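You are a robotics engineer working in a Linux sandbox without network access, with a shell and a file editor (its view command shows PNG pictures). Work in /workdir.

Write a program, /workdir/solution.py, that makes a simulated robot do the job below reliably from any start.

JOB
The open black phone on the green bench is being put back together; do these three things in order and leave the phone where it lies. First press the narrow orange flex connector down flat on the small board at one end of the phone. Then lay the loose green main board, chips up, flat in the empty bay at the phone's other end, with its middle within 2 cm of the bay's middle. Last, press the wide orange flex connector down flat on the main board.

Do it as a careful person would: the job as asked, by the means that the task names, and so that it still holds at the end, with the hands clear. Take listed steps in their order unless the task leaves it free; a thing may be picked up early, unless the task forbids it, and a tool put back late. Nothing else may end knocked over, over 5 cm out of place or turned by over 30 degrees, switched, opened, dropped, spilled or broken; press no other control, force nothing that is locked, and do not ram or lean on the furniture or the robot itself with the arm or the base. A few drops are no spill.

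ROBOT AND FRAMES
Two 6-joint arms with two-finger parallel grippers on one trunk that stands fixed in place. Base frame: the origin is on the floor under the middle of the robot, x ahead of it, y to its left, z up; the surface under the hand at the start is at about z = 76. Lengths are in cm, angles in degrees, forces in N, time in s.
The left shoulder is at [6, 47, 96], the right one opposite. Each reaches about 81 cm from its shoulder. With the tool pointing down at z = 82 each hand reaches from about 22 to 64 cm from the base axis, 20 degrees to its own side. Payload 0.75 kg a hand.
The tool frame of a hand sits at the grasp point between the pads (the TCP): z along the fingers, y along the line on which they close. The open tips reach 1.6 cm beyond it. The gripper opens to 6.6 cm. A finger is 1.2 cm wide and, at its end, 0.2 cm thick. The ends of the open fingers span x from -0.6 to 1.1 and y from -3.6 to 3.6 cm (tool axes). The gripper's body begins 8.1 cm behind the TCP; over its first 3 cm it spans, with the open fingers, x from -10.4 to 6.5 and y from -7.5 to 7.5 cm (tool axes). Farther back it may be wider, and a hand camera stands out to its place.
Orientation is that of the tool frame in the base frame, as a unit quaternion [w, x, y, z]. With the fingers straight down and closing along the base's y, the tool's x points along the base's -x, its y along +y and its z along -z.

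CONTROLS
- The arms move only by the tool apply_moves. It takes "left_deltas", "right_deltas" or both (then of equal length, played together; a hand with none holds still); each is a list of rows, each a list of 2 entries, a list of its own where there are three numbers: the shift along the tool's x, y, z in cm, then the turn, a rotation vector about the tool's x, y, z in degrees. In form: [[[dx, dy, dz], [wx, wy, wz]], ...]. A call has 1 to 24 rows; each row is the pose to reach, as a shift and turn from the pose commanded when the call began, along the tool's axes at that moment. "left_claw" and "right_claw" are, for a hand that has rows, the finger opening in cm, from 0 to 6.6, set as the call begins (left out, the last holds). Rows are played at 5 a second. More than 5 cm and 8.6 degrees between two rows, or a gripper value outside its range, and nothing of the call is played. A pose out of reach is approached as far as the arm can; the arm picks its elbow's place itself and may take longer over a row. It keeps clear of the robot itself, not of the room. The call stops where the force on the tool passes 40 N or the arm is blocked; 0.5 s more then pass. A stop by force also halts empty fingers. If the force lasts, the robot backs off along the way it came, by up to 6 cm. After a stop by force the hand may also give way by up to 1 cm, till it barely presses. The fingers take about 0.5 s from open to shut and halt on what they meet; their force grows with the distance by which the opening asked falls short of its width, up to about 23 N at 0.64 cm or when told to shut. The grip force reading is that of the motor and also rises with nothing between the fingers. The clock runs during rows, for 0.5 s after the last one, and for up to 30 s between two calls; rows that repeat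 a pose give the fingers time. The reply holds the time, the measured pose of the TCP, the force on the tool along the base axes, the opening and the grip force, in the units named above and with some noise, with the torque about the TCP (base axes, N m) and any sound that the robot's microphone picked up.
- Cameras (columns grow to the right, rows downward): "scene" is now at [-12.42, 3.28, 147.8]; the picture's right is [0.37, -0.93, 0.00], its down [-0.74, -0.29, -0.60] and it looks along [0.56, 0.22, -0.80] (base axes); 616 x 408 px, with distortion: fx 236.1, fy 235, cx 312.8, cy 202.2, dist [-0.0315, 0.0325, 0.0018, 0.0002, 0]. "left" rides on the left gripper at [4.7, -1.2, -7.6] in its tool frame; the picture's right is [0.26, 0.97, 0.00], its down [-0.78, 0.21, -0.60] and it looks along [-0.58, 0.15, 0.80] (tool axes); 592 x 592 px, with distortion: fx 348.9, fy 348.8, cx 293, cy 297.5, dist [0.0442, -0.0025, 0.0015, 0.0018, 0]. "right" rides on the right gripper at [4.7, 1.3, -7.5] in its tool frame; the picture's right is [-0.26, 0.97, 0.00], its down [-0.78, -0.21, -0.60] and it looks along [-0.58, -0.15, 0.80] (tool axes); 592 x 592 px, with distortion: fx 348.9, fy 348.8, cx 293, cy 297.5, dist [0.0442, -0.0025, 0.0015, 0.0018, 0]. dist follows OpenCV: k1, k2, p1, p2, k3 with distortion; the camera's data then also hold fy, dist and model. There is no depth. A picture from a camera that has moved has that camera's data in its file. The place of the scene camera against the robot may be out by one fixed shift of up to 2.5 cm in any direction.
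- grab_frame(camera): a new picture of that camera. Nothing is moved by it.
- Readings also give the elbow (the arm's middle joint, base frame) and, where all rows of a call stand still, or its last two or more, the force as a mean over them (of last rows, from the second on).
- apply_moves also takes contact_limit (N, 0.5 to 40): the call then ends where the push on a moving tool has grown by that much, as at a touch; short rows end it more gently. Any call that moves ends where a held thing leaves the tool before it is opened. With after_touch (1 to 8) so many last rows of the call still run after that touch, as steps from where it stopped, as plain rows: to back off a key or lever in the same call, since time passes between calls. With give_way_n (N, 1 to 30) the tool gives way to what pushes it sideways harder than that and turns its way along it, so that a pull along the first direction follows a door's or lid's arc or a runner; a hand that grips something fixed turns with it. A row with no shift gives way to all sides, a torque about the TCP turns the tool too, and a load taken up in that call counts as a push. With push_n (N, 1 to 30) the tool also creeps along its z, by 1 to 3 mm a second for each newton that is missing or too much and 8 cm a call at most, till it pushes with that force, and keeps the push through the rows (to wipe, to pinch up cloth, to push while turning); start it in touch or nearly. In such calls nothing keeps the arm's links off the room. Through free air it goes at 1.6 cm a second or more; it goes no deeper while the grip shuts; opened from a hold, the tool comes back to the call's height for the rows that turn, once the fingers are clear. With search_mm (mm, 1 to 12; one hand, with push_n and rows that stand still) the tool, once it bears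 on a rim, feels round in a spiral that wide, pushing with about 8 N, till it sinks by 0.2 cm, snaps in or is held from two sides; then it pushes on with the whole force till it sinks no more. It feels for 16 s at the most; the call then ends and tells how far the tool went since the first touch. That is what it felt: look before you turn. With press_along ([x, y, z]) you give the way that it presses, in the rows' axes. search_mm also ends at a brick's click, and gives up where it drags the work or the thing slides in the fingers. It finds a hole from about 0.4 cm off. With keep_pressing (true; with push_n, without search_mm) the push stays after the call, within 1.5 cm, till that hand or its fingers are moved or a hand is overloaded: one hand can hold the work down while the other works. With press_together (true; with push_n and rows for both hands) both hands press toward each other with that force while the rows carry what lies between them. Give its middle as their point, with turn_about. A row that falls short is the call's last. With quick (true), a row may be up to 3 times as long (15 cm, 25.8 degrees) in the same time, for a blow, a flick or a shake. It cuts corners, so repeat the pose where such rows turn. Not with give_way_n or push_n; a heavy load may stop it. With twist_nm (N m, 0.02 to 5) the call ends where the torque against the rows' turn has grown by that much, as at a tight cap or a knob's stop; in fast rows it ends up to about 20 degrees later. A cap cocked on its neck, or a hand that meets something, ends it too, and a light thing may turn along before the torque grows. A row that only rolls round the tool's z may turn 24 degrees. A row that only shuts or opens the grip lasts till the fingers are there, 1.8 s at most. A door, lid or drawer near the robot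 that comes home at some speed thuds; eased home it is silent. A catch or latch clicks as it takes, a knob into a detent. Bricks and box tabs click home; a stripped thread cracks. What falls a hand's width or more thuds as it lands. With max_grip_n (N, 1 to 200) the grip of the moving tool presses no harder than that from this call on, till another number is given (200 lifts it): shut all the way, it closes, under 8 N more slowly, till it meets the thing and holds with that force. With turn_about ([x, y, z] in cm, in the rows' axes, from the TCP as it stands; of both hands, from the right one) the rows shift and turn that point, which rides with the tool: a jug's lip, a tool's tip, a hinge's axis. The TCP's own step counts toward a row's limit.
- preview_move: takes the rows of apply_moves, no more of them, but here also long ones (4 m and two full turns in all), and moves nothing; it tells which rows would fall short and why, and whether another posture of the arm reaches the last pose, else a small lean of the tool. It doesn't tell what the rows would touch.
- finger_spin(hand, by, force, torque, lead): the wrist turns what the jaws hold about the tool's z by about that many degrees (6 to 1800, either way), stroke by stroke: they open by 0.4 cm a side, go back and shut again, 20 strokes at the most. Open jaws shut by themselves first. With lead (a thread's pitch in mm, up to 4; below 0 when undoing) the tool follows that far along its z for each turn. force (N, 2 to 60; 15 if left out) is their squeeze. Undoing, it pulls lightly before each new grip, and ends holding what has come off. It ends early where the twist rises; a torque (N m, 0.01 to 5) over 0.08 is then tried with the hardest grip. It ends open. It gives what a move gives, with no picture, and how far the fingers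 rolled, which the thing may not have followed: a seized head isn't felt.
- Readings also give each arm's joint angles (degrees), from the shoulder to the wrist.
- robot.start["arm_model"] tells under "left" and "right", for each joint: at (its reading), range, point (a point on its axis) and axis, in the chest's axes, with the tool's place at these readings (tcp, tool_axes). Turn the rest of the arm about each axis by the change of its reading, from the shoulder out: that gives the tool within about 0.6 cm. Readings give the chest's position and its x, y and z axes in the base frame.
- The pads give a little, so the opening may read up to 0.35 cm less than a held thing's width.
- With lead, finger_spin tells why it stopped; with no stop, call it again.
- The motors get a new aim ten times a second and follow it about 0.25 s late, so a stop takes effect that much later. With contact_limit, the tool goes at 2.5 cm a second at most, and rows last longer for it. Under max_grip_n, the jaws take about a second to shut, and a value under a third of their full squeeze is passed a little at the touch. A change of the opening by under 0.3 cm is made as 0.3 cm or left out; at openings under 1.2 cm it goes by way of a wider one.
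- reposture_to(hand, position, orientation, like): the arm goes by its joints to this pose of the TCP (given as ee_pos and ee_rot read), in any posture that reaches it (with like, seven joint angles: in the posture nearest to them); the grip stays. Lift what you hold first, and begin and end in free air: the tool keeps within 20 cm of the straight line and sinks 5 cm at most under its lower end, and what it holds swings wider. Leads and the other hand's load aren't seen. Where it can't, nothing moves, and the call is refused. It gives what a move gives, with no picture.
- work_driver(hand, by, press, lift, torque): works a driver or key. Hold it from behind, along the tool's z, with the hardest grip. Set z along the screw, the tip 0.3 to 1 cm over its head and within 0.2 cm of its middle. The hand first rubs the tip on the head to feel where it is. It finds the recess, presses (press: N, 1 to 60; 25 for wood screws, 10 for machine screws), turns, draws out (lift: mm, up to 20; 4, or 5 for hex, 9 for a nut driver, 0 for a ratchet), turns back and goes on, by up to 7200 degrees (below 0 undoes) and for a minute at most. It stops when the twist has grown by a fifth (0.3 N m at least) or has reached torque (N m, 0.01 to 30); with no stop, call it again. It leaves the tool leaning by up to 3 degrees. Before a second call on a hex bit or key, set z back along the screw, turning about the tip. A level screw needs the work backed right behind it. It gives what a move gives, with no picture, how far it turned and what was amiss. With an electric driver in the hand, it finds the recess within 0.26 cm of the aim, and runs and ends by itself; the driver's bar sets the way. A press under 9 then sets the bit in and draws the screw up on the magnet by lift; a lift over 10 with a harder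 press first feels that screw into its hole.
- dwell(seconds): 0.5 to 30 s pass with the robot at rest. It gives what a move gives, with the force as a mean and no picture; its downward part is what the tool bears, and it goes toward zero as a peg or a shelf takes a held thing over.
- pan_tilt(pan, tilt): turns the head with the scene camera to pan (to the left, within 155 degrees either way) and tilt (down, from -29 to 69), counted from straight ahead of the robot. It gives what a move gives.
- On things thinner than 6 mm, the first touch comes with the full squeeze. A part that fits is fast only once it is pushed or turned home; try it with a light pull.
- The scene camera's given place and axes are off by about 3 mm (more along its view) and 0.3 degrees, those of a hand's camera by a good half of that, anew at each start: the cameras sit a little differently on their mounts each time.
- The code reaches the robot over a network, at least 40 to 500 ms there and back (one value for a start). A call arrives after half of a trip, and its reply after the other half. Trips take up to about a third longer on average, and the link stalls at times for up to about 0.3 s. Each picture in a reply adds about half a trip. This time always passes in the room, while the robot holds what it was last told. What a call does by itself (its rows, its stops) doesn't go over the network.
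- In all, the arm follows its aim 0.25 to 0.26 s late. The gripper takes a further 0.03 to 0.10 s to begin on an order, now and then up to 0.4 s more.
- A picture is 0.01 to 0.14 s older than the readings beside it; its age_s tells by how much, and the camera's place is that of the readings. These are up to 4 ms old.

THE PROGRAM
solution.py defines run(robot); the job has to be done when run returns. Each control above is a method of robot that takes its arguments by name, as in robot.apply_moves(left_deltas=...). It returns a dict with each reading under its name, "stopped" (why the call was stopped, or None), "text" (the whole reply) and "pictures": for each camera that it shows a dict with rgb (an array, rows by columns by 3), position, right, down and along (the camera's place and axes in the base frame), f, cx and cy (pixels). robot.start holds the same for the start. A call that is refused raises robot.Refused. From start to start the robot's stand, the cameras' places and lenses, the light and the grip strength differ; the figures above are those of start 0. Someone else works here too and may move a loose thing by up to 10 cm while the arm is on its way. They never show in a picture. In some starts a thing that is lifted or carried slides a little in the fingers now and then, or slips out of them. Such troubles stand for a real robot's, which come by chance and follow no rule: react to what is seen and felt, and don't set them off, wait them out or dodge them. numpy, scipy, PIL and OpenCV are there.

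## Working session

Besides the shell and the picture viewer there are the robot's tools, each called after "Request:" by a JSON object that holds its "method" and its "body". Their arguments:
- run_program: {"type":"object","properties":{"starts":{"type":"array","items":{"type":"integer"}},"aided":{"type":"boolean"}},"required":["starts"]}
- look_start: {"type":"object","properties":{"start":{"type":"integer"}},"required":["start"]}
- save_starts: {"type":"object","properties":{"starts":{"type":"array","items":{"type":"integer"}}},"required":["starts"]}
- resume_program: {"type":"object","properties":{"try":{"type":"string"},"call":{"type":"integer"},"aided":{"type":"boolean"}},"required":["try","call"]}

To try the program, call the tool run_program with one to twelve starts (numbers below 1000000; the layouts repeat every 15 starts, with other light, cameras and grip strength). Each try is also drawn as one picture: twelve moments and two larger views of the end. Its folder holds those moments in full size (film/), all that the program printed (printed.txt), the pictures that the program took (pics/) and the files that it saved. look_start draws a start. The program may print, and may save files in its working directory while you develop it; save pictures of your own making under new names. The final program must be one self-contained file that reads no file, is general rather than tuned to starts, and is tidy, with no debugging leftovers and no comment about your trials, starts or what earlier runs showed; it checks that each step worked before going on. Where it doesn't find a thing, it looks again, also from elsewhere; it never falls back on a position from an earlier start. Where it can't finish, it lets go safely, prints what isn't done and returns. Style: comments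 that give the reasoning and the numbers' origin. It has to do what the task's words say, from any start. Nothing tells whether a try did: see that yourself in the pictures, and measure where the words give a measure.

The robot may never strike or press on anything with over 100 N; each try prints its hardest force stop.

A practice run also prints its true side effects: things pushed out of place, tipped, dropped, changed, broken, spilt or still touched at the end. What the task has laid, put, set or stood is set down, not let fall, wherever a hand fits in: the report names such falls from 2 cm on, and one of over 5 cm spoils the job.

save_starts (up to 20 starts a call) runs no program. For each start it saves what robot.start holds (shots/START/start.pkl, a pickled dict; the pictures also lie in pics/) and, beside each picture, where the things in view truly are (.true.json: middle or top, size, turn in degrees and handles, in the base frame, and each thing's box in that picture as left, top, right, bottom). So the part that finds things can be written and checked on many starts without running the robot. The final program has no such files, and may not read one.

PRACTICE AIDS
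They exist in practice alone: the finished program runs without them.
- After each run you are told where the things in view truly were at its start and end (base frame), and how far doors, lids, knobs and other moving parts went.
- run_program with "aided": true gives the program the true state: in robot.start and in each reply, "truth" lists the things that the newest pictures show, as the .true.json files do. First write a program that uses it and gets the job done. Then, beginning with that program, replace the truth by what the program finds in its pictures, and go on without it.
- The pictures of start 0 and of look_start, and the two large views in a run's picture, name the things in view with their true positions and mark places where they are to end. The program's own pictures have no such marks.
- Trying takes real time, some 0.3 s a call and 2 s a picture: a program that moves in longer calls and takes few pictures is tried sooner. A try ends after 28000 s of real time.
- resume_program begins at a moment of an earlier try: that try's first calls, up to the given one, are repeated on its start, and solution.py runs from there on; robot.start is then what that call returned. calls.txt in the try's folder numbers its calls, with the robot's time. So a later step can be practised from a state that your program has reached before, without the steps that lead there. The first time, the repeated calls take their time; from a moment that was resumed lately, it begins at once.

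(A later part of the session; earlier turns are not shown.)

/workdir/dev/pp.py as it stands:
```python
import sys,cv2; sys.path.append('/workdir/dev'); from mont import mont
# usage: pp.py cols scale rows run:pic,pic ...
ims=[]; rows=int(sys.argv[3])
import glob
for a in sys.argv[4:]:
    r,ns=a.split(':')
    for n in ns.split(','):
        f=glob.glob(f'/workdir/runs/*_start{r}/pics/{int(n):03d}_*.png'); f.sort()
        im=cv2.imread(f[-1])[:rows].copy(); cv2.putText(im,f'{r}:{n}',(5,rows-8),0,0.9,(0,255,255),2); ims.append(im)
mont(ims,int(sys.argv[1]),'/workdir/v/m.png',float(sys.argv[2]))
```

Request:
{"method": "run_program", "body": {"starts": [1047,2048,3049,4050,5051,6052,7053,8054,9055,10056,11057,12058], "aided": false}}

```text
start 1047: the program ran to its end; ended at 172 s after 103 calls; force stops 0; side effects: none; picture: runs/042_start1047/film.png
truly, at the start (base frame, cm): narrow flex connector middle [39.0, -8.5, 76.8], turned to 22.0 degrees (shut 0.0, open 100.0); main board middle [37.0, 14.0, 77.4], turned -90.0 degrees; main board bay top [38.0, 3.6, 76.3], turned -89.0 degrees; wide flex connector middle [38.1, 1.7, 76.9], turned to 24.0 degrees (shut 0.0, open 100.0); alcohol dabber pot middle [48.5, 22.5, 78.6], turned -90.0 degrees; ceramic soldering tile middle [37.0, 14.0, 76.6], turned -90.0 degrees; opening pick middle [48.9, 30.1, 76.1], turned 10.0 degrees; opening pick middle [49.8, 33.7, 76.1], turned -40.0 degrees; charging board middle [37.4, -9.1, 76.5], turned -90.0 degrees; opening pick middle [49.4, 37.0, 76.1], turned -90.0 degrees; board brush middle [57.4, 30.3, 76.4], turned -10.0 degrees; open black phone middle [38.0, -2.0, 76.4], turned -90.0 degrees; screw tray middle [43.4, 44.5, 76.9], turned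 -90.0 degrees; test button middle [59.2, 12.1, 78.0], slid to -0.0 (shut 0.0, open 0.2); flux jar lid middle [50.0, -27.0, 78.8], turned -90.0 degrees; warmer dial middle [55.5, -9.5, 79.8], turned to 0.0 degrees (shut 0.0, open 270.0)
truly, at the end (base frame, cm): narrow flex connector middle [39.0, -8.5, 76.6], turned to 1.6 degrees (shut 0.0, open 100.0); main board middle [38.0, 3.7, 76.5], turned -90.0 degrees; main board bay top [38.0, 3.7, 76.3], turned -89.0 degrees; wide flex connector middle [38.1, 1.8, 76.6], turned to 1.3 degrees (shut 0.0, open 100.0); flux swab middle [39.1, -31.0, 76.3], turned -4.0 degrees; ceramic soldering tile middle [37.1, 14.0, 76.6], turned -91.0 degrees; flux jar lid middle [50.0, -27.0, 78.8], turned -90.0 degrees; alcohol dabber pot middle [48.5, 22.5, 78.6], turned -90.0 degrees; flux jar middle [50.0, -27.0, 77.5], turned -90.0 degrees; charging board middle [37.4, -9.0, 76.5], turned -90.0 degrees; opening pick middle [48.9, 30.1, 76.1], turned 10.0 degrees; opening pick middle [49.8, 33.7, 76.1], turned -40.0 degrees; opening pick middle [49.4, 37.0, 76.1], turned -90.0 degrees; screw tray middle [43.4, 44.5, 76.9], turned -90.0 degrees; warmer switch middle [56.1, -14.8, 79.8], turned to -11.0 degrees (shut -11.0, open 11.0); open black phone middle [38.0, -1.9, 76.4], turned -90.0 degrees
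truly, parts that move: narrow flex connector turns from 0 (shut) to 100 (open) degrees: 22 at the start, 0.3 to 22 on the way, 1.6 at the end; wide flex connector turns from 0 (shut) to 100 (open) degrees: 24 at the start, 1.1 to 56.6 on the way, 1.3 at the end; test button slides from 0 (shut) to 2 (open) mm: -0 at the start, -0 to -0 on the way, -0 at the end; warmer dial turns from 0 (shut) to 270 (open) degrees: 0 at the start, 0 to 0 on the way, 0 at the end; warmer switch turns from -11 (shut) to 11 (open) degrees: -11 at the start, -11 to -11 on the way, -11 at the end; bench drawer slides from 0 (shut) to 320 (open) mm: 0 at the start, 0 to 0 on the way, 0 at the end; power key slides from 0 (shut) to 1 (open) mm: -0 at the start, -0 to -0 on the way, -0 at the end
All three steps are done.

start 2048: the program ran to its end; ended at 150 s after 114 calls; force stops 0; side effects: none; picture: runs/042_start2048/film.png
truly, at the start (base frame, cm): narrow flex connector middle [39.0, -8.5, 76.8], turned to 22.0 degrees (shut 0.0, open 100.0); main board middle [37.0, 14.0, 77.4], turned -90.0 degrees; main board bay top [38.0, 3.6, 76.3], turned -89.0 degrees; wide flex connector middle [38.1, 1.7, 76.9], turned to 24.0 degrees (shut 0.0, open 100.0); ceramic soldering tile middle [37.0, 14.0, 76.6], turned -90.0 degrees; alcohol dabber pot middle [48.5, 22.5, 78.6], turned -90.0 degrees; charging board middle [37.4, -9.1, 76.5], turned -90.0 degrees; opening pick middle [48.9, 30.1, 76.1], turned 10.0 degrees; opening pick middle [49.8, 33.7, 76.1], turned -40.0 degrees; open black phone middle [38.0, -2.0, 76.4], turned -90.0 degrees; opening pick middle [49.4, 37.0, 76.1], turned -90.0 degrees; flux jar lid middle [50.0, -27.0, 78.8], turned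 -90.0 degrees; warmer dial middle [55.5, -9.5, 79.8], turned to 0.0 degrees (shut 0.0, open 270.0); warmer switch middle [56.1, -14.8, 79.8], turned to -11.0 degrees (shut -11.0, open 11.0); board brush middle [57.4, 30.3, 76.4], turned -10.0 degrees; flux swab middle [39.1, -31.0, 76.3], turned -4.0 degrees
truly, at the end (base frame, cm): narrow flex connector middle [38.9, -8.5, 76.6], turned to 1.6 degrees (shut 0.0, open 100.0); main board middle [38.1, 3.7, 76.5], turned -90.0 degrees; main board bay top [38.1, 3.7, 76.3], turned -89.0 degrees; wide flex connector middle [38.1, 1.8, 76.6], turned to 1.2 degrees (shut 0.0, open 100.0); flux swab middle [39.1, -31.0, 76.3], turned -4.0 degrees; flux jar lid middle [50.0, -27.0, 78.8], turned -90.0 degrees; ceramic soldering tile middle [37.1, 13.6, 76.6], turned -88.0 degrees; alcohol dabber pot middle [48.5, 22.5, 78.6], turned -90.0 degrees; flux jar middle [50.0, -27.0, 77.5], turned -90.0 degrees; charging board middle [37.3, -9.0, 76.5], turned -91.0 degrees; opening pick middle [48.9, 30.1, 76.1], turned 10.0 degrees; opening pick middle [49.8, 33.7, 76.1], turned -40.0 degrees; opening pick middle [49.4, 37.0, 76.1], turned -90.0 degrees; screw tray middle [43.4, 44.5, 76.9], turned -90.0 degrees; warmer switch middle [56.1, -14.8, 79.8], turned to -11.0 degrees (shut -11.0, open 11.0); open black phone middle [38.0, -1.9, 76.4], turned -91.0 degrees
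truly, parts that move: narrow flex connector turns from 0 (shut) to 100 (open) degrees: 22 at the start, 1.4 to 22 on the way, 1.6 at the end; wide flex connector turns from 0 (shut) to 100 (open) degrees: 24 at the start, 1.2 to 60.4 on the way, 1.2 at the end; warmer dial turns from 0 (shut) to 270 (open) degrees: 0 at the start, 0 to 0 on the way, 0 at the end; warmer switch turns from -11 (shut) to 11 (open) degrees: -11 at the start, -11 to -11 on the way, -11 at the end; bench drawer slides from 0 (shut) to 320 (open) mm: 0 at the start, 0 to 0 on the way, 0 at the end; test button slides from 0 (shut) to 2 (open) mm: -0 at the start, -0 to -0 on the way, -0 at the end; power key slides from 0 (shut) to 1 (open) mm: -0 at the start, -0 to -0 on the way, -0 at the end
All three steps are done.

start 3049: the program ran to its end; ended at 155 s after 92 calls; force stops 0; side effects: none; picture: runs/042_start3049/film.png
truly, at the start (base frame, cm): narrow flex connector middle [44.0, -8.5, 76.8], turned to 22.0 degrees (shut 0.0, open 100.0); main board middle [42.0, 14.0, 77.4], turned -90.0 degrees; main board bay top [43.0, 3.6, 76.3], turned -89.0 degrees; wide flex connector middle [43.1, 1.7, 76.9], turned to 24.0 degrees (shut 0.0, open 100.0); charging board middle [42.4, -9.1, 76.5], turned -90.0 degrees; ceramic soldering tile middle [42.0, 14.0, 76.6], turned -90.0 degrees; open black phone middle [43.0, -2.0, 76.4], turned -90.0 degrees; alcohol dabber pot middle [53.5, 22.5, 78.6], turned -90.0 degrees; flux jar lid middle [55.0, -27.0, 78.8], turned -90.0 degrees; warmer dial middle [60.5, -9.5, 79.8], turned to 0.0 degrees (shut 0.0, open 270.0); warmer switch middle [61.1, -14.8, 79.8], turned to -11.0 degrees (shut -11.0, open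 11.0); flux swab middle [44.1, -31.0, 76.3], turned -4.0 degrees; flux jar middle [55.0, -27.0, 77.5], turned -90.0 degrees; opening pick middle [53.9, 30.1, 76.1], turned 10.0 degrees; opening pick middle [54.8, 33.7, 76.1], turned -40.0 degrees; test button middle [64.2, 12.1, 78.0], slid to -0.0 (shut 0.0, open 0.2)
truly, at the end (base frame, cm): main board middle [43.0, 3.8, 76.5], turned -90.0 degrees; main board bay top [43.0, 3.8, 76.3], turned -89.0 degrees; wide flex connector middle [43.1, 1.9, 76.6], turned to 1.2 degrees (shut 0.0, open 100.0); flux swab middle [44.1, -31.0, 76.3], turned -4.0 degrees; ceramic soldering tile middle [42.0, 14.0, 76.6], turned -90.0 degrees; flux jar lid middle [55.0, -27.0, 78.8], turned -90.0 degrees; charging board middle [42.3, -8.9, 76.5], turned -90.0 degrees; alcohol dabber pot middle [53.5, 22.5, 78.6], turned -90.0 degrees; flux jar middle [55.0, -27.0, 77.5], turned -90.0 degrees; opening pick middle [53.9, 30.1, 76.1], turned 10.0 degrees; screw tray middle [48.4, 44.5, 76.9], turned -90.0 degrees; open black phone middle [43.0, -1.8, 76.4], turned -90.0 degrees; antenna lead middle [36.3, 54.1, 76.1]; warmer switch middle [61.1, -14.8, 79.8], turned to -11.0 degrees (shut -11.0, open 11.0); power key middle [46.9, 0.1, 76.4], slid to -0.0 (shut 0.0, open 0.1); warmer dial middle [60.5, -9.5, 79.8], turned to 0.0 degrees (shut 0.0, open 270.0)
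truly, parts that move: narrow flex connector turns from 0 (shut) to 100 (open) degrees: 22 at the start, 1.1 to 22 on the way, 1.6 at the end; wide flex connector turns from 0 (shut) to 100 (open) degrees: 24 at the start, 1.1 to 63.8 on the way, 1.2 at the end; warmer dial turns from 0 (shut) to 270 (open) degrees: 0 at the start, 0 to 0 on the way, 0 at the end; warmer switch turns from -11 (shut) to 11 (open) degrees: -11 at the start, -11 to -11 on the way, -11 at the end; test button slides from 0 (shut) to 2 (open) mm: -0 at the start, -0 to -0 on the way, -0 at the end; bench drawer slides from 0 (shut) to 320 (open) mm: 0 at the start, 0 to 0 on the way, 0 at the end; power key slides from 0 (shut) to 1 (open) mm: -0 at the start, -0 to -0 on the way, -0 at the end
All three steps are done.

start 4050: the program ran to its end; ended at 167 s after 115 calls; force stops 0; side effects: none; picture: runs/042_start4050/film.png
truly, at the start (base frame, cm): main board middle [32.0, 14.0, 77.4], turned -90.0 degrees; main board bay top [33.0, 3.6, 76.3], turned -89.0 degrees; wide flex connector middle [33.1, 1.7, 76.9], turned to 24.0 degrees (shut 0.0, open 100.0); warmer switch middle [51.1, -14.8, 79.8], turned to -11.0 degrees (shut -11.0, open 11.0); warmer dial middle [50.5, -9.5, 79.8], turned to 0.0 degrees (shut 0.0, open 270.0); flux jar lid middle [45.0, -27.0, 78.8], turned -90.0 degrees; charging board middle [32.4, -9.1, 76.5], turned -90.0 degrees; flux jar middle [45.0, -27.0, 77.5], turned -90.0 degrees; open black phone middle [33.0, -2.0, 76.4], turned -90.0 degrees; power key middle [36.9, -0.1, 76.4], slid to -0.0 (shut 0.0, open 0.1); alcohol dabber pot middle [43.5, 22.5, 78.6], turned -90.0 degrees; screen warmer middle [58.0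, -7.0, 80.5], turned -90.0 degrees; flux swab middle [34.1, -31.0, 76.3], turned -4.0 degrees; ceramic soldering tile middle [32.0, 14.0, 76.6], turned -90.0 degrees; screen warmer plug middle [64.0, -28.8, 86.5], turned -180.0 degrees; opening pick middle [43.9, 30.1, 76.1], turned 10.0 degrees
truly, at the end (base frame, cm): narrow flex connector middle [34.0, -8.4, 76.6], turned to 1.6 degrees (shut 0.0, open 100.0); main board middle [33.0, 3.7, 76.5], turned -90.0 degrees; main board bay top [33.0, 3.7, 76.3], turned -89.0 degrees; wide flex connector middle [33.1, 1.9, 76.6], turned to 1.3 degrees (shut 0.0, open 100.0); flux swab middle [34.1, -31.0, 76.3], turned -4.0 degrees; flux jar lid middle [45.0, -27.0, 78.8], turned -90.0 degrees; alcohol dabber pot middle [43.5, 22.5, 78.6], turned -90.0 degrees; flux jar middle [45.0, -27.0, 77.5], turned -90.0 degrees; ceramic soldering tile middle [32.0, 14.0, 76.6], turned -90.0 degrees; opening pick middle [43.9, 30.1, 76.1], turned 10.0 degrees; opening pick middle [44.8, 33.7, 76.1], turned -40.0 degrees; opening pick middle [44.4, 37.0, 76.1], turned -90.0 degrees; charging board middle [32.4, -9.0, 76.5], turned -90.0 degrees; screw tray middle [38.3, 44.6, 76.9], turned -90.0 degrees; warmer switch middle [51.1, -14.8, 79.8], turned to -11.0 degrees (shut -11.0, open 11.0); board brush middle [52.4, 30.3, 76.4], turned -10.0 degrees
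truly, parts that move: wide flex connector turns from 0 (shut) to 100 (open) degrees: 24 at the start, 1.2 to 67.2 on the way, 1.3 at the end; warmer switch turns from -11 (shut) to 11 (open) degrees: -11 at the start, -11 to -11 on the way, -11 at the end; warmer dial turns from 0 (shut) to 270 (open) degrees: 0 at the start, 0 to 0 on the way, 0 at the end; power key slides from 0 (shut) to 1 (open) mm: -0 at the start, -0 to -0 on the way, -0 at the end; test button slides from 0 (shut) to 2 (open) mm: -0 at the start, -0 to -0 on the way, -0 at the end; bench drawer slides from 0 (shut) to 320 (open) mm: 0 at the start, 0 to 0 on the way, 0 at the end; narrow flex connector turns from 0 (shut) to 100 (open) degrees: 22 at the start, 1.1 to 22 on the way, 1.6 at the end
All three steps are done.

start 5051: the program ran to its end; ended at 146 s after 90 calls; force stops 0; side effects: none; picture: runs/042_start5051/film.png
truly, at the start (base frame, cm): narrow flex connector middle [39.0, -8.5, 76.8], turned to 22.0 degrees (shut 0.0, open 100.0); main board middle [37.0, 14.0, 77.4], turned -90.0 degrees; main board bay top [38.0, 3.6, 76.3], turned -89.0 degrees; wide flex connector middle [38.1, 1.7, 76.9], turned to 24.0 degrees (shut 0.0, open 100.0); charging board middle [37.4, -9.1, 76.5], turned -90.0 degrees; ceramic soldering tile middle [37.0, 14.0, 76.6], turned -90.0 degrees; alcohol dabber pot middle [48.5, 22.5, 78.6], turned -90.0 degrees; warmer switch middle [56.1, -14.8, 79.8], turned to -11.0 degrees (shut -11.0, open 11.0); open black phone middle [38.0, -2.0, 76.4], turned -90.0 degrees; warmer dial middle [55.5, -9.5, 79.8], turned to 0.0 degrees (shut 0.0, open 270.0); flux jar lid middle [50.0, -27.0, 78.8], turned -90.0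 degrees; flux jar middle [50.0, -27.0, 77.5], turned -90.0 degrees; flux swab middle [39.1, -31.0, 76.3], turned -4.0 degrees; opening pick middle [48.9, 30.1, 76.1], turned 10.0 degrees; opening pick middle [49.8, 33.7, 76.1], turned -40.0 degrees; screen warmer middle [63.0, -7.0, 80.5], turned -90.0 degrees
truly, at the end (base frame, cm): narrow flex connector middle [38.9, -8.4, 76.6], turned to 1.6 degrees (shut 0.0, open 100.0); main board middle [37.9, 3.8, 76.5], turned -90.0 degrees; main board bay top [37.9, 3.8, 76.3], turned -89.0 degrees; wide flex connector middle [38.0, 2.0, 76.6], turned to 1.2 degrees (shut 0.0, open 100.0); flux swab middle [39.1, -31.0, 76.3], turned -4.0 degrees; ceramic soldering tile middle [37.0, 14.0, 76.6], turned -90.0 degrees; flux jar lid middle [50.0, -27.0, 78.8], turned -90.0 degrees; alcohol dabber pot middle [48.5, 22.5, 78.6], turned -90.0 degrees; flux jar middle [50.0, -27.0, 77.5], turned -90.0 degrees; charging board middle [37.3, -8.9, 76.5], turned -90.0 degrees; opening pick middle [48.9, 30.1, 76.1], turned 10.0 degrees; opening pick middle [49.4, 37.0, 76.1], turned -90.0 degrees; screw tray middle [43.3, 44.6, 76.9], turned -90.0 degrees; warmer switch middle [56.1, -14.8, 79.8], turned to -11.0 degrees (shut -11.0, open 11.0); open black phone middle [37.9, -1.8, 76.4], turned -90.0 degrees; board brush middle [57.4, 30.3, 76.4], turned -10.0 degrees
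truly, parts that move: narrow flex connector turns from 0 (shut) to 100 (open) degrees: 22 at the start, 0.4 to 22 on the way, 1.6 at the end; wide flex connector turns from 0 (shut) to 100 (open) degrees: 24 at the start, 1.1 to 64.1 on the way, 1.2 at the end; warmer switch turns from -11 (shut) to 11 (open) degrees: -11 at the start, -11 to -11 on the way, -11 at the end; warmer dial turns from 0 (shut) to 270 (open) degrees: 0 at the start, 0 to 0 on the way, 0 at the end; bench drawer slides from 0 (shut) to 320 (open) mm: 0 at the start, 0 to 0 on the way, 0 at the end; test button slides from 0 (shut) to 2 (open) mm: -0 at the start, -0 to -0 on the way, -0 at the end; power key slides from 0 (shut) to 1 (open) mm: -0 at the start, -0 to -0 on the way, -0 at the end
All three steps are done.

start 6052: the program ran to its end; ended at 134 s after 91 calls; force stops 0; side effects: none; picture: runs/042_start6052/film.png
truly, at the start (base frame, cm): narrow flex connector middle [44.0, -8.5, 76.8], turned to 22.0 degrees (shut 0.0, open 100.0); main board middle [42.0, 14.0, 77.4], turned -90.0 degrees; main board bay top [43.0, 3.6, 76.3], turned -89.0 degrees; wide flex connector middle [43.1, 1.7, 76.9], turned to 24.0 degrees (shut 0.0, open 100.0); ceramic soldering tile middle [42.0, 14.0, 76.6], turned -90.0 degrees; alcohol dabber pot middle [53.5, 22.5, 78.6], turned -90.0 degrees; charging board middle [42.4, -9.1, 76.5], turned -90.0 degrees; open black phone middle [43.0, -2.0, 76.4], turned -90.0 degrees; opening pick middle [53.9, 30.1, 76.1], turned 10.0 degrees; flux swab middle [44.1, -31.0, 76.3], turned -4.0 degrees; opening pick middle [54.8, 33.7, 76.1], turned -40.0 degrees; flux jar lid middle [55.0, -27.0, 78.8], turned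 -90.0 degrees; test button middle [64.2, 12.1, 78.0], slid to -0.0 (shut 0.0, open 0.2); opening pick middle [54.4, 37.0, 76.1], turned -90.0 degrees; flux jar middle [55.0, -27.0, 77.5], turned -90.0 degrees; warmer dial middle [60.5, -9.5, 79.8], turned to 0.0 degrees (shut 0.0, open 270.0)
truly, at the end (base frame, cm): main board middle [43.1, 3.9, 76.5], turned -90.0 degrees; main board bay top [43.1, 3.9, 76.3], turned -88.0 degrees; wide flex connector middle [43.2, 2.0, 76.6], turned to 1.3 degrees (shut 0.0, open 100.0); flux swab middle [44.1, -31.0, 76.3], turned -4.0 degrees; ceramic soldering tile middle [42.0, 14.1, 76.6], turned -90.0 degrees; flux jar lid middle [55.0, -27.0, 78.8], turned -90.0 degrees; charging board middle [42.5, -8.9, 76.5], turned -90.0 degrees; alcohol dabber pot middle [53.5, 22.5, 78.6], turned -90.0 degrees; flux jar middle [55.0, -27.0, 77.5], turned -90.0 degrees; opening pick middle [53.9, 30.1, 76.1], turned 10.0 degrees; screw tray middle [48.4, 44.5, 76.9], turned -90.0 degrees; opening pick middle [54.8, 33.7, 76.1], turned -40.0 degrees; open black phone middle [43.1, -1.7, 76.4], turned -90.0 degrees; antenna lead middle [36.3, 54.1, 76.1]; warmer switch middle [61.1, -14.8, 79.8], turned to -11.0 degrees (shut -11.0, open 11.0); power key middle [46.9, 0.2, 76.4], slid to -0.0 (shut 0.0, open 0.1)
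truly, parts that move: narrow flex connector turns from 0 (shut) to 100 (open) degrees: 22 at the start, 1.1 to 22 on the way, 1.6 at the end; wide flex connector turns from 0 (shut) to 100 (open) degrees: 24 at the start, 1.2 to 53.4 on the way, 1.3 at the end; test button slides from 0 (shut) to 2 (open) mm: -0 at the start, -0 to -0 on the way, -0 at the end; warmer dial turns from 0 (shut) to 270 (open) degrees: 0 at the start, 0 to 0 on the way, 0 at the end; warmer switch turns from -11 (shut) to 11 (open) degrees: -11 at the start, -11 to -11 on the way, -11 at the end; bench drawer slides from 0 (shut) to 320 (open) mm: 0 at the start, 0 to 0 on the way, 0 at the end; power key slides from 0 (shut) to 1 (open) mm: -0 at the start, -0 to -0 on the way, -0 at the end
All three steps are done.

start 7053: the program ran to its end; ended at 163 s after 105 calls; force stops 0; side effects: none; picture: runs/042_start7053/film.png
truly, at the start (base frame, cm): narrow flex connector middle [34.0, -8.5, 76.8], turned to 22.0 degrees (shut 0.0, open 100.0); main board middle [32.0, 14.0, 77.4], turned -90.0 degrees; main board bay top [33.0, 3.6, 76.3], turned -89.0 degrees; wide flex connector middle [33.1, 1.7, 76.9], turned to 24.0 degrees (shut 0.0, open 100.0); alcohol dabber pot middle [43.5, 22.5, 78.6], turned -90.0 degrees; ceramic soldering tile middle [32.0, 14.0, 76.6], turned -90.0 degrees; warmer switch middle [51.1, -14.8, 79.8], turned to -11.0 degrees (shut -11.0, open 11.0); flux jar lid middle [45.0, -27.0, 78.8], turned -90.0 degrees; charging board middle [32.4, -9.1, 76.5], turned -90.0 degrees; warmer dial middle [50.5, -9.5, 79.8], turned to 0.0 degrees (shut 0.0, open 270.0); flux jar middle [45.0, -27.0, 77.5], turned -90.0 degrees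; opening pick middle [43.9, 30.1, 76.1], turned 10.0 degrees; test button middle [54.2, 12.1, 78.0], slid to -0.0 (shut 0.0, open 0.2); open black phone middle [33.0, -2.0, 76.4], turned -90.0 degrees; flux swab middle [34.1, -31.0, 76.3], turned -4.0 degrees; power key middle [36.9, -0.1, 76.4], slid to -0.0 (shut 0.0, open 0.1)
truly, at the end (base frame, cm): narrow flex connector middle [33.9, -8.4, 76.6], turned to 1.6 degrees (shut 0.0, open 100.0); main board middle [32.9, 3.7, 76.5], turned -90.0 degrees; main board bay top [32.9, 3.7, 76.3], turned -89.0 degrees; wide flex connector middle [33.0, 1.9, 76.6], turned to 1.2 degrees (shut 0.0, open 100.0); flux swab middle [34.1, -31.0, 76.3], turned -4.0 degrees; alcohol dabber pot middle [43.5, 22.5, 78.6], turned -90.0 degrees; flux jar lid middle [45.0, -27.0, 78.8], turned -90.0 degrees; flux jar middle [45.0, -27.0, 77.5], turned -90.0 degrees; opening pick middle [43.9, 30.1, 76.1], turned 10.0 degrees; ceramic soldering tile middle [32.1, 13.4, 76.6], turned -89.0 degrees; opening pick middle [44.8, 33.7, 76.1], turned -40.0 degrees; opening pick middle [44.4, 37.0, 76.1], turned -90.0 degrees; charging board middle [32.3, -9.0, 76.5], turned -90.0 degrees; screw tray middle [38.4, 44.5, 76.9], turned -90.0 degrees; warmer switch middle [51.1, -14.8, 79.8], turned to -11.0 degrees (shut -11.0, open 11.0); board brush middle [52.4, 30.3, 76.4], turned -10.0 degrees
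truly, parts that move: narrow flex connector turns from 0 (shut) to 100 (open) degrees: 22 at the start, 0.6 to 22 on the way, 1.6 at the end; wide flex connector turns from 0 (shut) to 100 (open) degrees: 24 at the start, 1.2 to 59.9 on the way, 1.2 at the end; warmer switch turns from -11 (shut) to 11 (open) degrees: -11 at the start, -11 to -11 on the way, -11 at the end; warmer dial turns from 0 (shut) to 270 (open) degrees: 0 at the start, 0 to 0 on the way, 0 at the end; test button slides from 0 (shut) to 2 (open) mm: -0 at the start, -0 to -0 on the way, -0 at the end; power key slides from 0 (shut) to 1 (open) mm: -0 at the start, -0 to -0 on the way, -0 at the end; bench drawer slides from 0 (shut) to 320 (open) mm: 0 at the start, 0 to 0 on the way, 0 at the end
All three steps are done.

start 8054: the program ran to its end; ended at 150 s after 107 calls; force stops 0; side effects: none; picture: runs/042_start8054/film.png
truly, at the start (base frame, cm): narrow flex connector middle [39.0, -8.5, 76.8], turned to 22.0 degrees (shut 0.0, open 100.0); main board middle [37.0, 14.0, 77.4], turned -90.0 degrees; main board bay top [38.0, 3.6, 76.3], turned -89.0 degrees; wide flex connector middle [38.1, 1.7, 76.9], turned to 24.0 degrees (shut 0.0, open 100.0); charging board middle [37.4, -9.1, 76.5], turned -90.0 degrees; flux jar lid middle [50.0, -27.0, 78.8], turned -90.0 degrees; warmer switch middle [56.1, -14.8, 79.8], turned to -11.0 degrees (shut -11.0, open 11.0); flux jar middle [50.0, -27.0, 77.5], turned -90.0 degrees; warmer dial middle [55.5, -9.5, 79.8], turned to 0.0 degrees (shut 0.0, open 270.0); flux swab middle [39.1, -31.0, 76.3], turned -4.0 degrees; open black phone middle [38.0, -2.0, 76.4], turned -90.0 degrees; ceramic soldering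 tile middle [37.0, 14.0, 76.6], turned -90.0 degrees; alcohol dabber pot middle [48.5, 22.5, 78.6], turned -90.0 degrees; screen warmer middle [63.0, -7.0, 80.5], turned -90.0 degrees; screen warmer plug middle [69.0, -28.8, 86.5], turned 180.0 degrees; opening pick middle [48.9, 30.1, 76.1], turned 10.0 degrees
truly, at the end (base frame, cm): narrow flex connector middle [39.0, -8.4, 76.6], turned to 1.6 degrees (shut 0.0, open 100.0); main board middle [37.9, 3.8, 76.5], turned -90.0 degrees; main board bay top [37.9, 3.8, 76.3], turned -88.0 degrees; wide flex connector middle [38.1, 2.0, 76.6], turned to 1.2 degrees (shut 0.0, open 100.0); flux swab middle [39.1, -31.0, 76.3], turned -4.0 degrees; ceramic soldering tile middle [37.1, 13.6, 76.6], turned -88.0 degrees; flux jar lid middle [50.0, -27.0, 78.8], turned -90.0 degrees; alcohol dabber pot middle [48.5, 22.5, 78.6], turned -90.0 degrees; flux jar middle [50.0, -27.0, 77.5], turned -90.0 degrees; opening pick middle [48.9, 30.1, 76.1], turned 10.0 degrees; charging board middle [37.4, -8.9, 76.5], turned -90.0 degrees; opening pick middle [49.8, 33.7, 76.1], turned -40.0 degrees; opening pick middle [49.4, 37.0, 76.1], turned -90.0 degrees; screw tray middle [43.4, 44.5, 76.9], turned -90.0 degrees; warmer switch middle [56.1, -14.8, 79.8], turned to -11.0 degrees (shut -11.0, open 11.0); open black phone middle [38.0, -1.8, 76.4], turned -90.0 degrees
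truly, parts that move: narrow flex connector turns from 0 (shut) to 100 (open) degrees: 22 at the start, 0.4 to 22 on the way, 1.6 at the end; wide flex connector turns from 0 (shut) to 100 (open) degrees: 24 at the start, 1.2 to 49.6 on the way, 1.2 at the end; warmer switch turns from -11 (shut) to 11 (open) degrees: -11 at the start, -11 to -11 on the way, -11 at the end; warmer dial turns from 0 (shut) to 270 (open) degrees: 0 at the start, 0 to 0 on the way, 0 at the end; bench drawer slides from 0 (shut) to 320 (open) mm: 0 at the start, 0 to 0 on the way, 0 at the end; power key slides from 0 (shut) to 1 (open) mm: -0 at the start, -0 to -0 on the way, -0 at the end; test button slides from 0 (shut) to 2 (open) mm: -0 at the start, -0 to -0 on the way, -0 at the end
All three steps are done.

start 9055: the program ran to its end; ended at 187 s after 122 calls; force stops 0; side effects: none; picture: runs/042_start9055/film.png
truly, at the start (base frame, cm): narrow flex connector middle [44.0, -8.5, 76.8], turned to 22.0 degrees (shut 0.0, open 100.0); main board middle [42.0, 14.0, 77.4], turned -90.0 degrees; main board bay top [43.0, 3.6, 76.3], turned -89.0 degrees; wide flex connector middle [43.1, 1.7, 76.9], turned to 24.0 degrees (shut 0.0, open 100.0); ceramic soldering tile middle [42.0, 14.0, 76.6], turned -90.0 degrees; alcohol dabber pot middle [53.5, 22.5, 78.6], turned -90.0 degrees; open black phone middle [43.0, -2.0, 76.4], turned -90.0 degrees; opening pick middle [53.9, 30.1, 76.1], turned 10.0 degrees; charging board middle [42.4, -9.1, 76.5], turned -90.0 degrees; opening pick middle [54.8, 33.7, 76.1], turned -40.0 degrees; test button middle [64.2, 12.1, 78.0], slid to -0.0 (shut 0.0, open 0.2); opening pick middle [54.4, 37.0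, 76.1], turned -90.0 degrees; board brush middle [62.4, 30.3, 76.4], turned -10.0 degrees; flux swab middle [44.1, -31.0, 76.3], turned -4.0 degrees; screw tray middle [48.4, 44.5, 76.9], turned -90.0 degrees; cell tester middle [68.0, 15.5, 77.2], turned -90.0 degrees
truly, at the end (base frame, cm): narrow flex connector middle [44.0, -8.4, 76.6], turned to 1.6 degrees (shut 0.0, open 100.0); main board middle [43.0, 3.8, 76.5], turned -90.0 degrees; main board bay top [43.0, 3.8, 76.3], turned -88.0 degrees; wide flex connector middle [43.1, 1.9, 76.6], turned to 1.2 degrees (shut 0.0, open 100.0); flux swab middle [44.1, -31.0, 76.3], turned -4.0 degrees; ceramic soldering tile middle [42.1, 13.9, 76.6], turned -90.0 degrees; flux jar lid middle [55.0, -27.0, 78.8], turned -90.0 degrees; alcohol dabber pot middle [53.5, 22.5, 78.6], turned -90.0 degrees; charging board middle [42.4, -9.0, 76.5], turned -90.0 degrees; flux jar middle [55.0, -27.0, 77.5], turned -90.0 degrees; opening pick middle [53.9, 30.1, 76.1], turned 10.0 degrees; screw tray middle [48.4, 44.5, 76.9], turned -90.0 degrees; opening pick middle [54.8, 33.7, 76.1], turned -40.0 degrees; open black phone middle [43.0, -1.8, 76.4], turned -90.0 degrees; warmer switch middle [61.1, -14.8, 79.8], turned to -11.0 degrees (shut -11.0, open 11.0); power key middle [46.8, 0.1, 76.4], slid to -0.0 (shut 0.0, open 0.1)
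truly, parts that move: narrow flex connector turns from 0 (shut) to 100 (open) degrees: 22 at the start, 1 to 22 on the way, 1.6 at the end; wide flex connector turns from 0 (shut) to 100 (open) degrees: 24 at the start, 1.2 to 60.6 on the way, 1.2 at the end; test button slides from 0 (shut) to 2 (open) mm: -0 at the start, -0 to -0 on the way, -0 at the end; warmer dial turns from 0 (shut) to 270 (open) degrees: 0 at the start, 0 to 0 on the way, 0 at the end; warmer switch turns from -11 (shut) to 11 (open) degrees: -11 at the start, -11 to -11 on the way, -11 at the end; bench drawer slides from 0 (shut) to 320 (open) mm: 0 at the start, 0 to 0 on the way, 0 at the end; power key slides from 0 (shut) to 1 (open) mm: -0 at the start, -0 to -0 on the way, -0 at the end
All three steps are done.

start 10056: the program ran to its end; ended at 169 s after 115 calls; force stops 0; side effects: none; picture: runs/042_start10056/film.png
truly, at the start (base frame, cm): narrow flex connector middle [34.0, -8.5, 76.8], turned to 22.0 degrees (shut 0.0, open 100.0); main board middle [32.0, 14.0, 77.4], turned -90.0 degrees; main board bay top [33.0, 3.6, 76.3], turned -89.0 degrees; wide flex connector middle [33.1, 1.7, 76.9], turned to 24.0 degrees (shut 0.0, open 100.0); alcohol dabber pot middle [43.5, 22.5, 78.6], turned -90.0 degrees; warmer dial middle [50.5, -9.5, 79.8], turned to 0.0 degrees (shut 0.0, open 270.0); warmer switch middle [51.1, -14.8, 79.8], turned to -11.0 degrees (shut -11.0, open 11.0); ceramic soldering tile middle [32.0, 14.0, 76.6], turned -90.0 degrees; charging board middle [32.4, -9.1, 76.5], turned -90.0 degrees; flux jar lid middle [45.0, -27.0, 78.8], turned -90.0 degrees; open black phone middle [33.0, -2.0, 76.4], turned -90.0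 degrees; power key middle [36.9, -0.1, 76.4], slid to -0.0 (shut 0.0, open 0.1); flux jar middle [45.0, -27.0, 77.5], turned -90.0 degrees; opening pick middle [43.9, 30.1, 76.1], turned 10.0 degrees; screen warmer middle [58.0, -7.0, 80.5], turned -90.0 degrees; test button middle [54.2, 12.1, 78.0], slid to -0.0 (shut 0.0, open 0.2)
truly, at the end (base frame, cm): narrow flex connector middle [34.0, -8.4, 76.6], turned to 1.6 degrees (shut 0.0, open 100.0); main board middle [33.0, 3.8, 76.5], turned -90.0 degrees; main board bay top [33.0, 3.8, 76.3], turned -89.0 degrees; wide flex connector middle [33.1, 1.9, 76.6], turned to 1.2 degrees (shut 0.0, open 100.0); flux swab middle [34.1, -31.0, 76.3], turned -4.0 degrees; flux jar lid middle [45.0, -27.0, 78.8], turned -90.0 degrees; alcohol dabber pot middle [43.5, 22.5, 78.6], turned -90.0 degrees; flux jar middle [45.0, -27.0, 77.5], turned -90.0 degrees; ceramic soldering tile middle [32.0, 14.0, 76.6], turned -90.0 degrees; opening pick middle [43.9, 30.1, 76.1], turned 10.0 degrees; opening pick middle [44.8, 33.7, 76.1], turned -40.0 degrees; opening pick middle [44.4, 37.0, 76.1], turned -90.0 degrees; charging board middle [32.4, -9.0, 76.5], turned -90.0 degrees; screw tray middle [38.4, 44.5, 76.9], turned -90.0 degrees; warmer switch middle [51.1, -14.8, 79.8], turned to -11.0 degrees (shut -11.0, open 11.0); board brush middle [52.4, 30.3, 76.4], turned -10.0 degrees
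truly, parts that move: narrow flex connector turns from 0 (shut) to 100 (open) degrees: 22 at the start, 0.6 to 22 on the way, 1.6 at the end; wide flex connector turns from 0 (shut) to 100 (open) degrees: 24 at the start, 1.1 to 65.2 on the way, 1.2 at the end; warmer dial turns from 0 (shut) to 270 (open) degrees: 0 at the start, 0 to 0 on the way, 0 at the end; warmer switch turns from -11 (shut) to 11 (open) degrees: -11 at the start, -11 to -11 on the way, -11 at the end; power key slides from 0 (shut) to 1 (open) mm: -0 at the start, -0 to -0 on the way, -0 at the end; test button slides from 0 (shut) to 2 (open) mm: -0 at the start, -0 to -0 on the way, -0 at the end; bench drawer slides from 0 (shut) to 320 (open) mm: 0 at the start, 0 to 0 on the way, 0 at the end
All three steps are done.

start 11057: the program ran to its end; ended at 145 s after 108 calls; force stops 0; side effects: none; picture: runs/042_start11057/film.png
truly, at the start (base frame, cm): narrow flex connector middle [39.0, -8.5, 76.8], turned to 22.0 degrees (shut 0.0, open 100.0); main board middle [37.0, 14.0, 77.4], turned -90.0 degrees; main board bay top [38.0, 3.6, 76.3], turned -89.0 degrees; wide flex connector middle [38.1, 1.7, 76.9], turned to 24.0 degrees (shut 0.0, open 100.0); ceramic soldering tile middle [37.0, 14.0, 76.6], turned -90.0 degrees; charging board middle [37.4, -9.1, 76.5], turned -90.0 degrees; alcohol dabber pot middle [48.5, 22.5, 78.6], turned -90.0 degrees; open black phone middle [38.0, -2.0, 76.4], turned -90.0 degrees; flux jar lid middle [50.0, -27.0, 78.8], turned -90.0 degrees; flux swab middle [39.1, -31.0, 76.3], turned -4.0 degrees; warmer switch middle [56.1, -14.8, 79.8], turned to -11.0 degrees (shut -11.0, open 11.0); warmer dial middle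 [55.5, -9.5, 79.8], turned to 0.0 degrees (shut 0.0, open 270.0); flux jar middle [50.0, -27.0, 77.5], turned -90.0 degrees; opening pick middle [48.9, 30.1, 76.1], turned 10.0 degrees; test button middle [59.2, 12.1, 78.0], slid to -0.0 (shut 0.0, open 0.2); opening pick middle [49.8, 33.7, 76.1], turned -40.0 degrees
truly, at the end (base frame, cm): narrow flex connector middle [39.2, -8.6, 76.6], turned to 1.6 degrees (shut 0.0, open 100.0); main board middle [38.2, 3.6, 76.5], turned -90.0 degrees; main board bay top [38.2, 3.6, 76.3], turned -89.0 degrees; wide flex connector middle [38.3, 1.7, 76.6], turned to 1.2 degrees (shut 0.0, open 100.0); flux swab middle [39.1, -31.0, 76.3], turned -4.0 degrees; ceramic soldering tile middle [37.0, 14.0, 76.6], turned -90.0 degrees; flux jar lid middle [50.0, -27.0, 78.8], turned -90.0 degrees; alcohol dabber pot middle [48.5, 22.5, 78.6], turned -90.0 degrees; flux jar middle [50.0, -27.0, 77.5], turned -90.0 degrees; charging board middle [37.6, -9.1, 76.5], turned -90.0 degrees; opening pick middle [48.9, 30.1, 76.1], turned 10.0 degrees; opening pick middle [49.4, 37.0, 76.1], turned -90.0 degrees; screw tray middle [43.4, 44.5, 76.9], turned -90.0 degrees; warmer switch middle [56.1, -14.8, 79.8], turned to -11.0 degrees (shut -11.0, open 11.0); open black phone middle [38.2, -2.0, 76.4], turned -90.0 degrees; board brush middle [57.4, 30.3, 76.4], turned -10.0 degrees
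truly, parts that move: narrow flex connector turns from 0 (shut) to 100 (open) degrees: 22 at the start, 0.9 to 22 on the way, 1.6 at the end; wide flex connector turns from 0 (shut) to 100 (open) degrees: 24 at the start, 1.1 to 62.1 on the way, 1.2 at the end; warmer switch turns from -11 (shut) to 11 (open) degrees: -11 at the start, -11 to -11 on the way, -11 at the end; warmer dial turns from 0 (shut) to 270 (open) degrees: 0 at the start, 0 to 0 on the way, 0 at the end; test button slides from 0 (shut) to 2 (open) mm: -0 at the start, -0 to -0 on the way, -0 at the end; bench drawer slides from 0 (shut) to 320 (open) mm: 0 at the start, 0 to 0 on the way, 0 at the end; power key slides from 0 (shut) to 1 (open) mm: -0 at the start, -0 to -0 on the way, -0 at the end
All three steps are done.

start 12058: the program ran to its end; ended at 155 s after 85 calls; force stops 0; side effects: none; picture: runs/042_start12058/film.png
truly, at the start (base frame, cm): narrow flex connector middle [39.0, -8.5, 76.8], turned to 22.0 degrees (shut 0.0, open 100.0); main board middle [37.0, 14.0, 77.4], turned -90.0 degrees; main board bay top [38.0, 3.6, 76.3], turned -89.0 degrees; wide flex connector middle [38.1, 1.7, 76.9], turned to 24.0 degrees (shut 0.0, open 100.0); charging board middle [37.4, -9.1, 76.5], turned -90.0 degrees; alcohol dabber pot middle [48.5, 22.5, 78.6], turned -90.0 degrees; ceramic soldering tile middle [37.0, 14.0, 76.6], turned -90.0 degrees; open black phone middle [38.0, -2.0, 76.4], turned -90.0 degrees; opening pick middle [48.9, 30.1, 76.1], turned 10.0 degrees; warmer dial middle [55.5, -9.5, 79.8], turned to 0.0 degrees (shut 0.0, open 270.0); opening pick middle [49.8, 33.7, 76.1], turned -40.0 degrees; warmer switch middle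 [56.1, -14.8, 79.8], turned to -11.0 degrees (shut -11.0, open 11.0); flux jar lid middle [50.0, -27.0, 78.8], turned -90.0 degrees; opening pick middle [49.4, 37.0, 76.1], turned -90.0 degrees; flux swab middle [39.1, -31.0, 76.3], turned -4.0 degrees; flux jar middle [50.0, -27.0, 77.5], turned -90.0 degrees
truly, at the end (base frame, cm): narrow flex connector middle [38.9, -8.4, 76.6], turned to 1.6 degrees (shut 0.0, open 100.0); main board middle [37.9, 3.8, 76.5], turned -90.0 degrees; main board bay top [37.9, 3.8, 76.3], turned -89.0 degrees; wide flex connector middle [38.0, 1.9, 76.6], turned to 1.2 degrees (shut 0.0, open 100.0); flux swab middle [39.1, -31.0, 76.3], turned -4.0 degrees; ceramic soldering tile middle [37.0, 14.0, 76.6], turned -90.0 degrees; flux jar lid middle [50.0, -27.0, 78.8], turned -90.0 degrees; alcohol dabber pot middle [48.5, 22.5, 78.6], turned -90.0 degrees; flux jar middle [50.0, -27.0, 77.5], turned -90.0 degrees; charging board middle [37.3, -8.9, 76.5], turned -90.0 degrees; opening pick middle [48.9, 30.1, 76.1], turned 10.0 degrees; opening pick middle [49.8, 33.7, 76.1], turned -40.0 degrees; opening pick middle [49.4, 37.0, 76.1], turned -90.0 degrees; screw tray middle [43.3, 44.6, 76.9], turned -90.0 degrees; warmer switch middle [56.1, -14.8, 79.8], turned to -11.0 degrees (shut -11.0, open 11.0); open black phone middle [37.9, -1.8, 76.4], turned -90.0 degrees
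truly, parts that move: narrow flex connector turns from 0 (shut) to 100 (open) degrees: 22 at the start, 1.2 to 22 on the way, 1.6 at the end; wide flex connector turns from 0 (shut) to 100 (open) degrees: 24 at the start, 1.1 to 56.3 on the way, 1.2 at the end; warmer dial turns from 0 (shut) to 270 (open) degrees: 0 at the start, 0 to 0 on the way, 0 at the end; warmer switch turns from -11 (shut) to 11 (open) degrees: -11 at the start, -11 to -11 on the way, -11 at the end; bench drawer slides from 0 (shut) to 320 (open) mm: 0 at the start, 0 to 0 on the way, 0 at the end; test button slides from 0 (shut) to 2 (open) mm: -0 at the start, -0 to -0 on the way, -0 at the end; power key slides from 0 (shut) to 1 (open) mm: -0 at the start, -0 to -0 on the way, -0 at the end
All three steps are done.
```

```bash
cd /workdir && A=""; for s in 1047 2048 3049 4050 5051 6052 7053 8054 9055 10056 11057 12058; do n=$(ls runs/042_start$s/pics/*.png | tail -1 | xargs basename | cut -c1-3); A="$A $s:$((10#$n))"; done; python3 dev/pp.py 4 0.7 400 $A; cmp solution.py runs/042_start1047/solution.py && echo same; grep -n -i -E "truth|open\(|pickle|imwrite|debug|trial|TODO|runs/|start [0-9]" solution.py; grep -n "print(" solution.py; grep -n "^import\|^from" solution.py
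```

```text
same
1080:            print(f"Attempt {failures[done]} to {name} failed: {trouble}.")
1087:            print(f"Clearing the hand was held up: {trouble}.")
1089:    print(f"Not done: {'; '.join(left)}." if left else "All three steps are done.")
10:import copy
11:import itertools
13:import cv2
14:import numpy as np
15:from scipy.spatial.transform import Rotation
```

View /workdir/v/m.png

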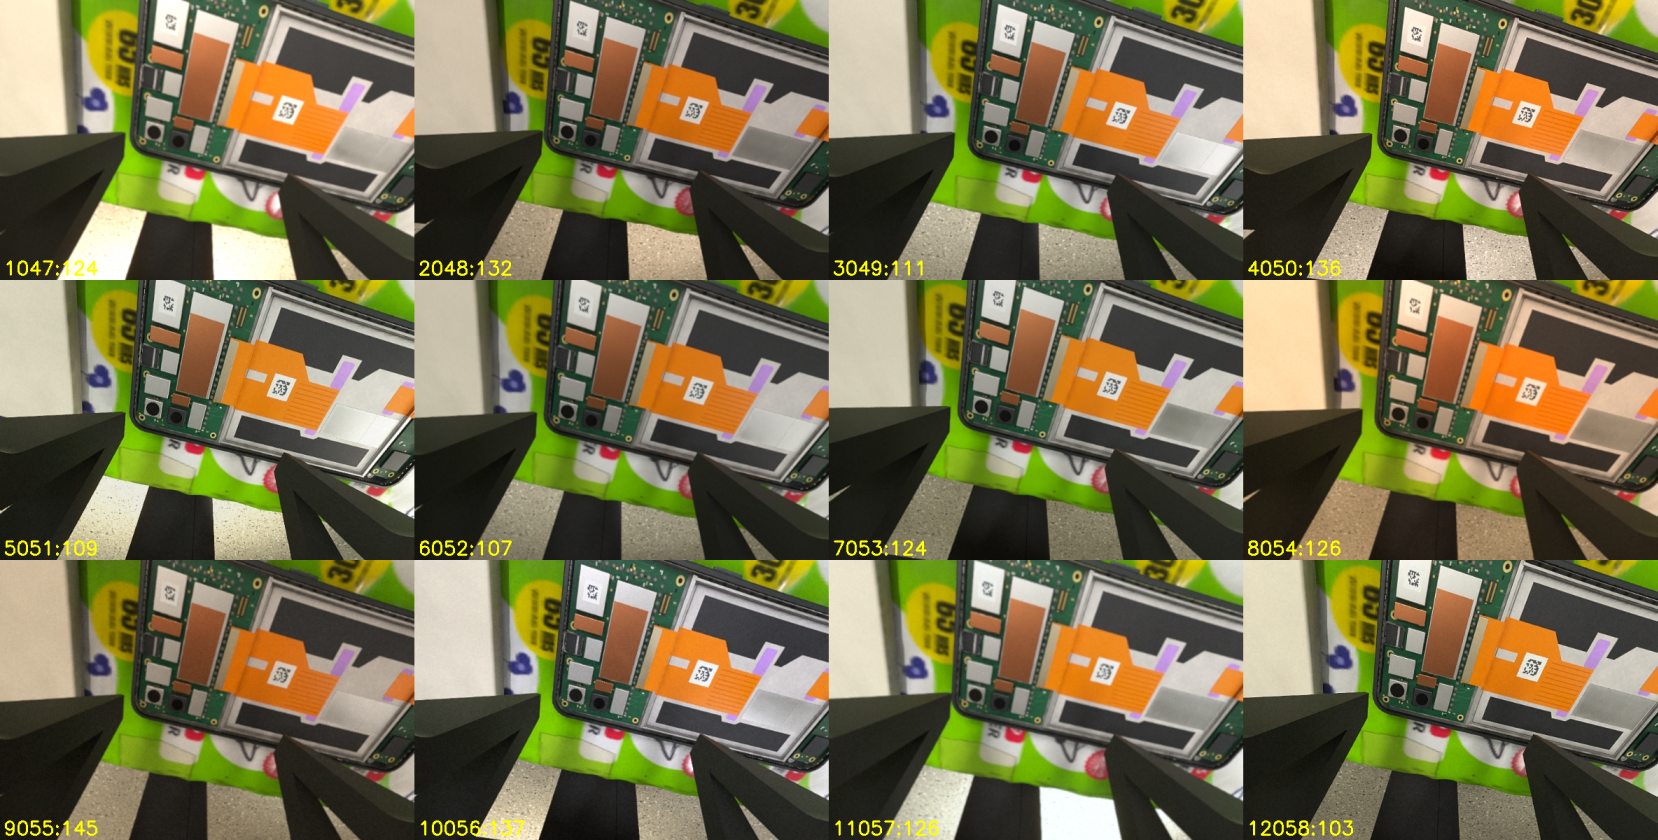

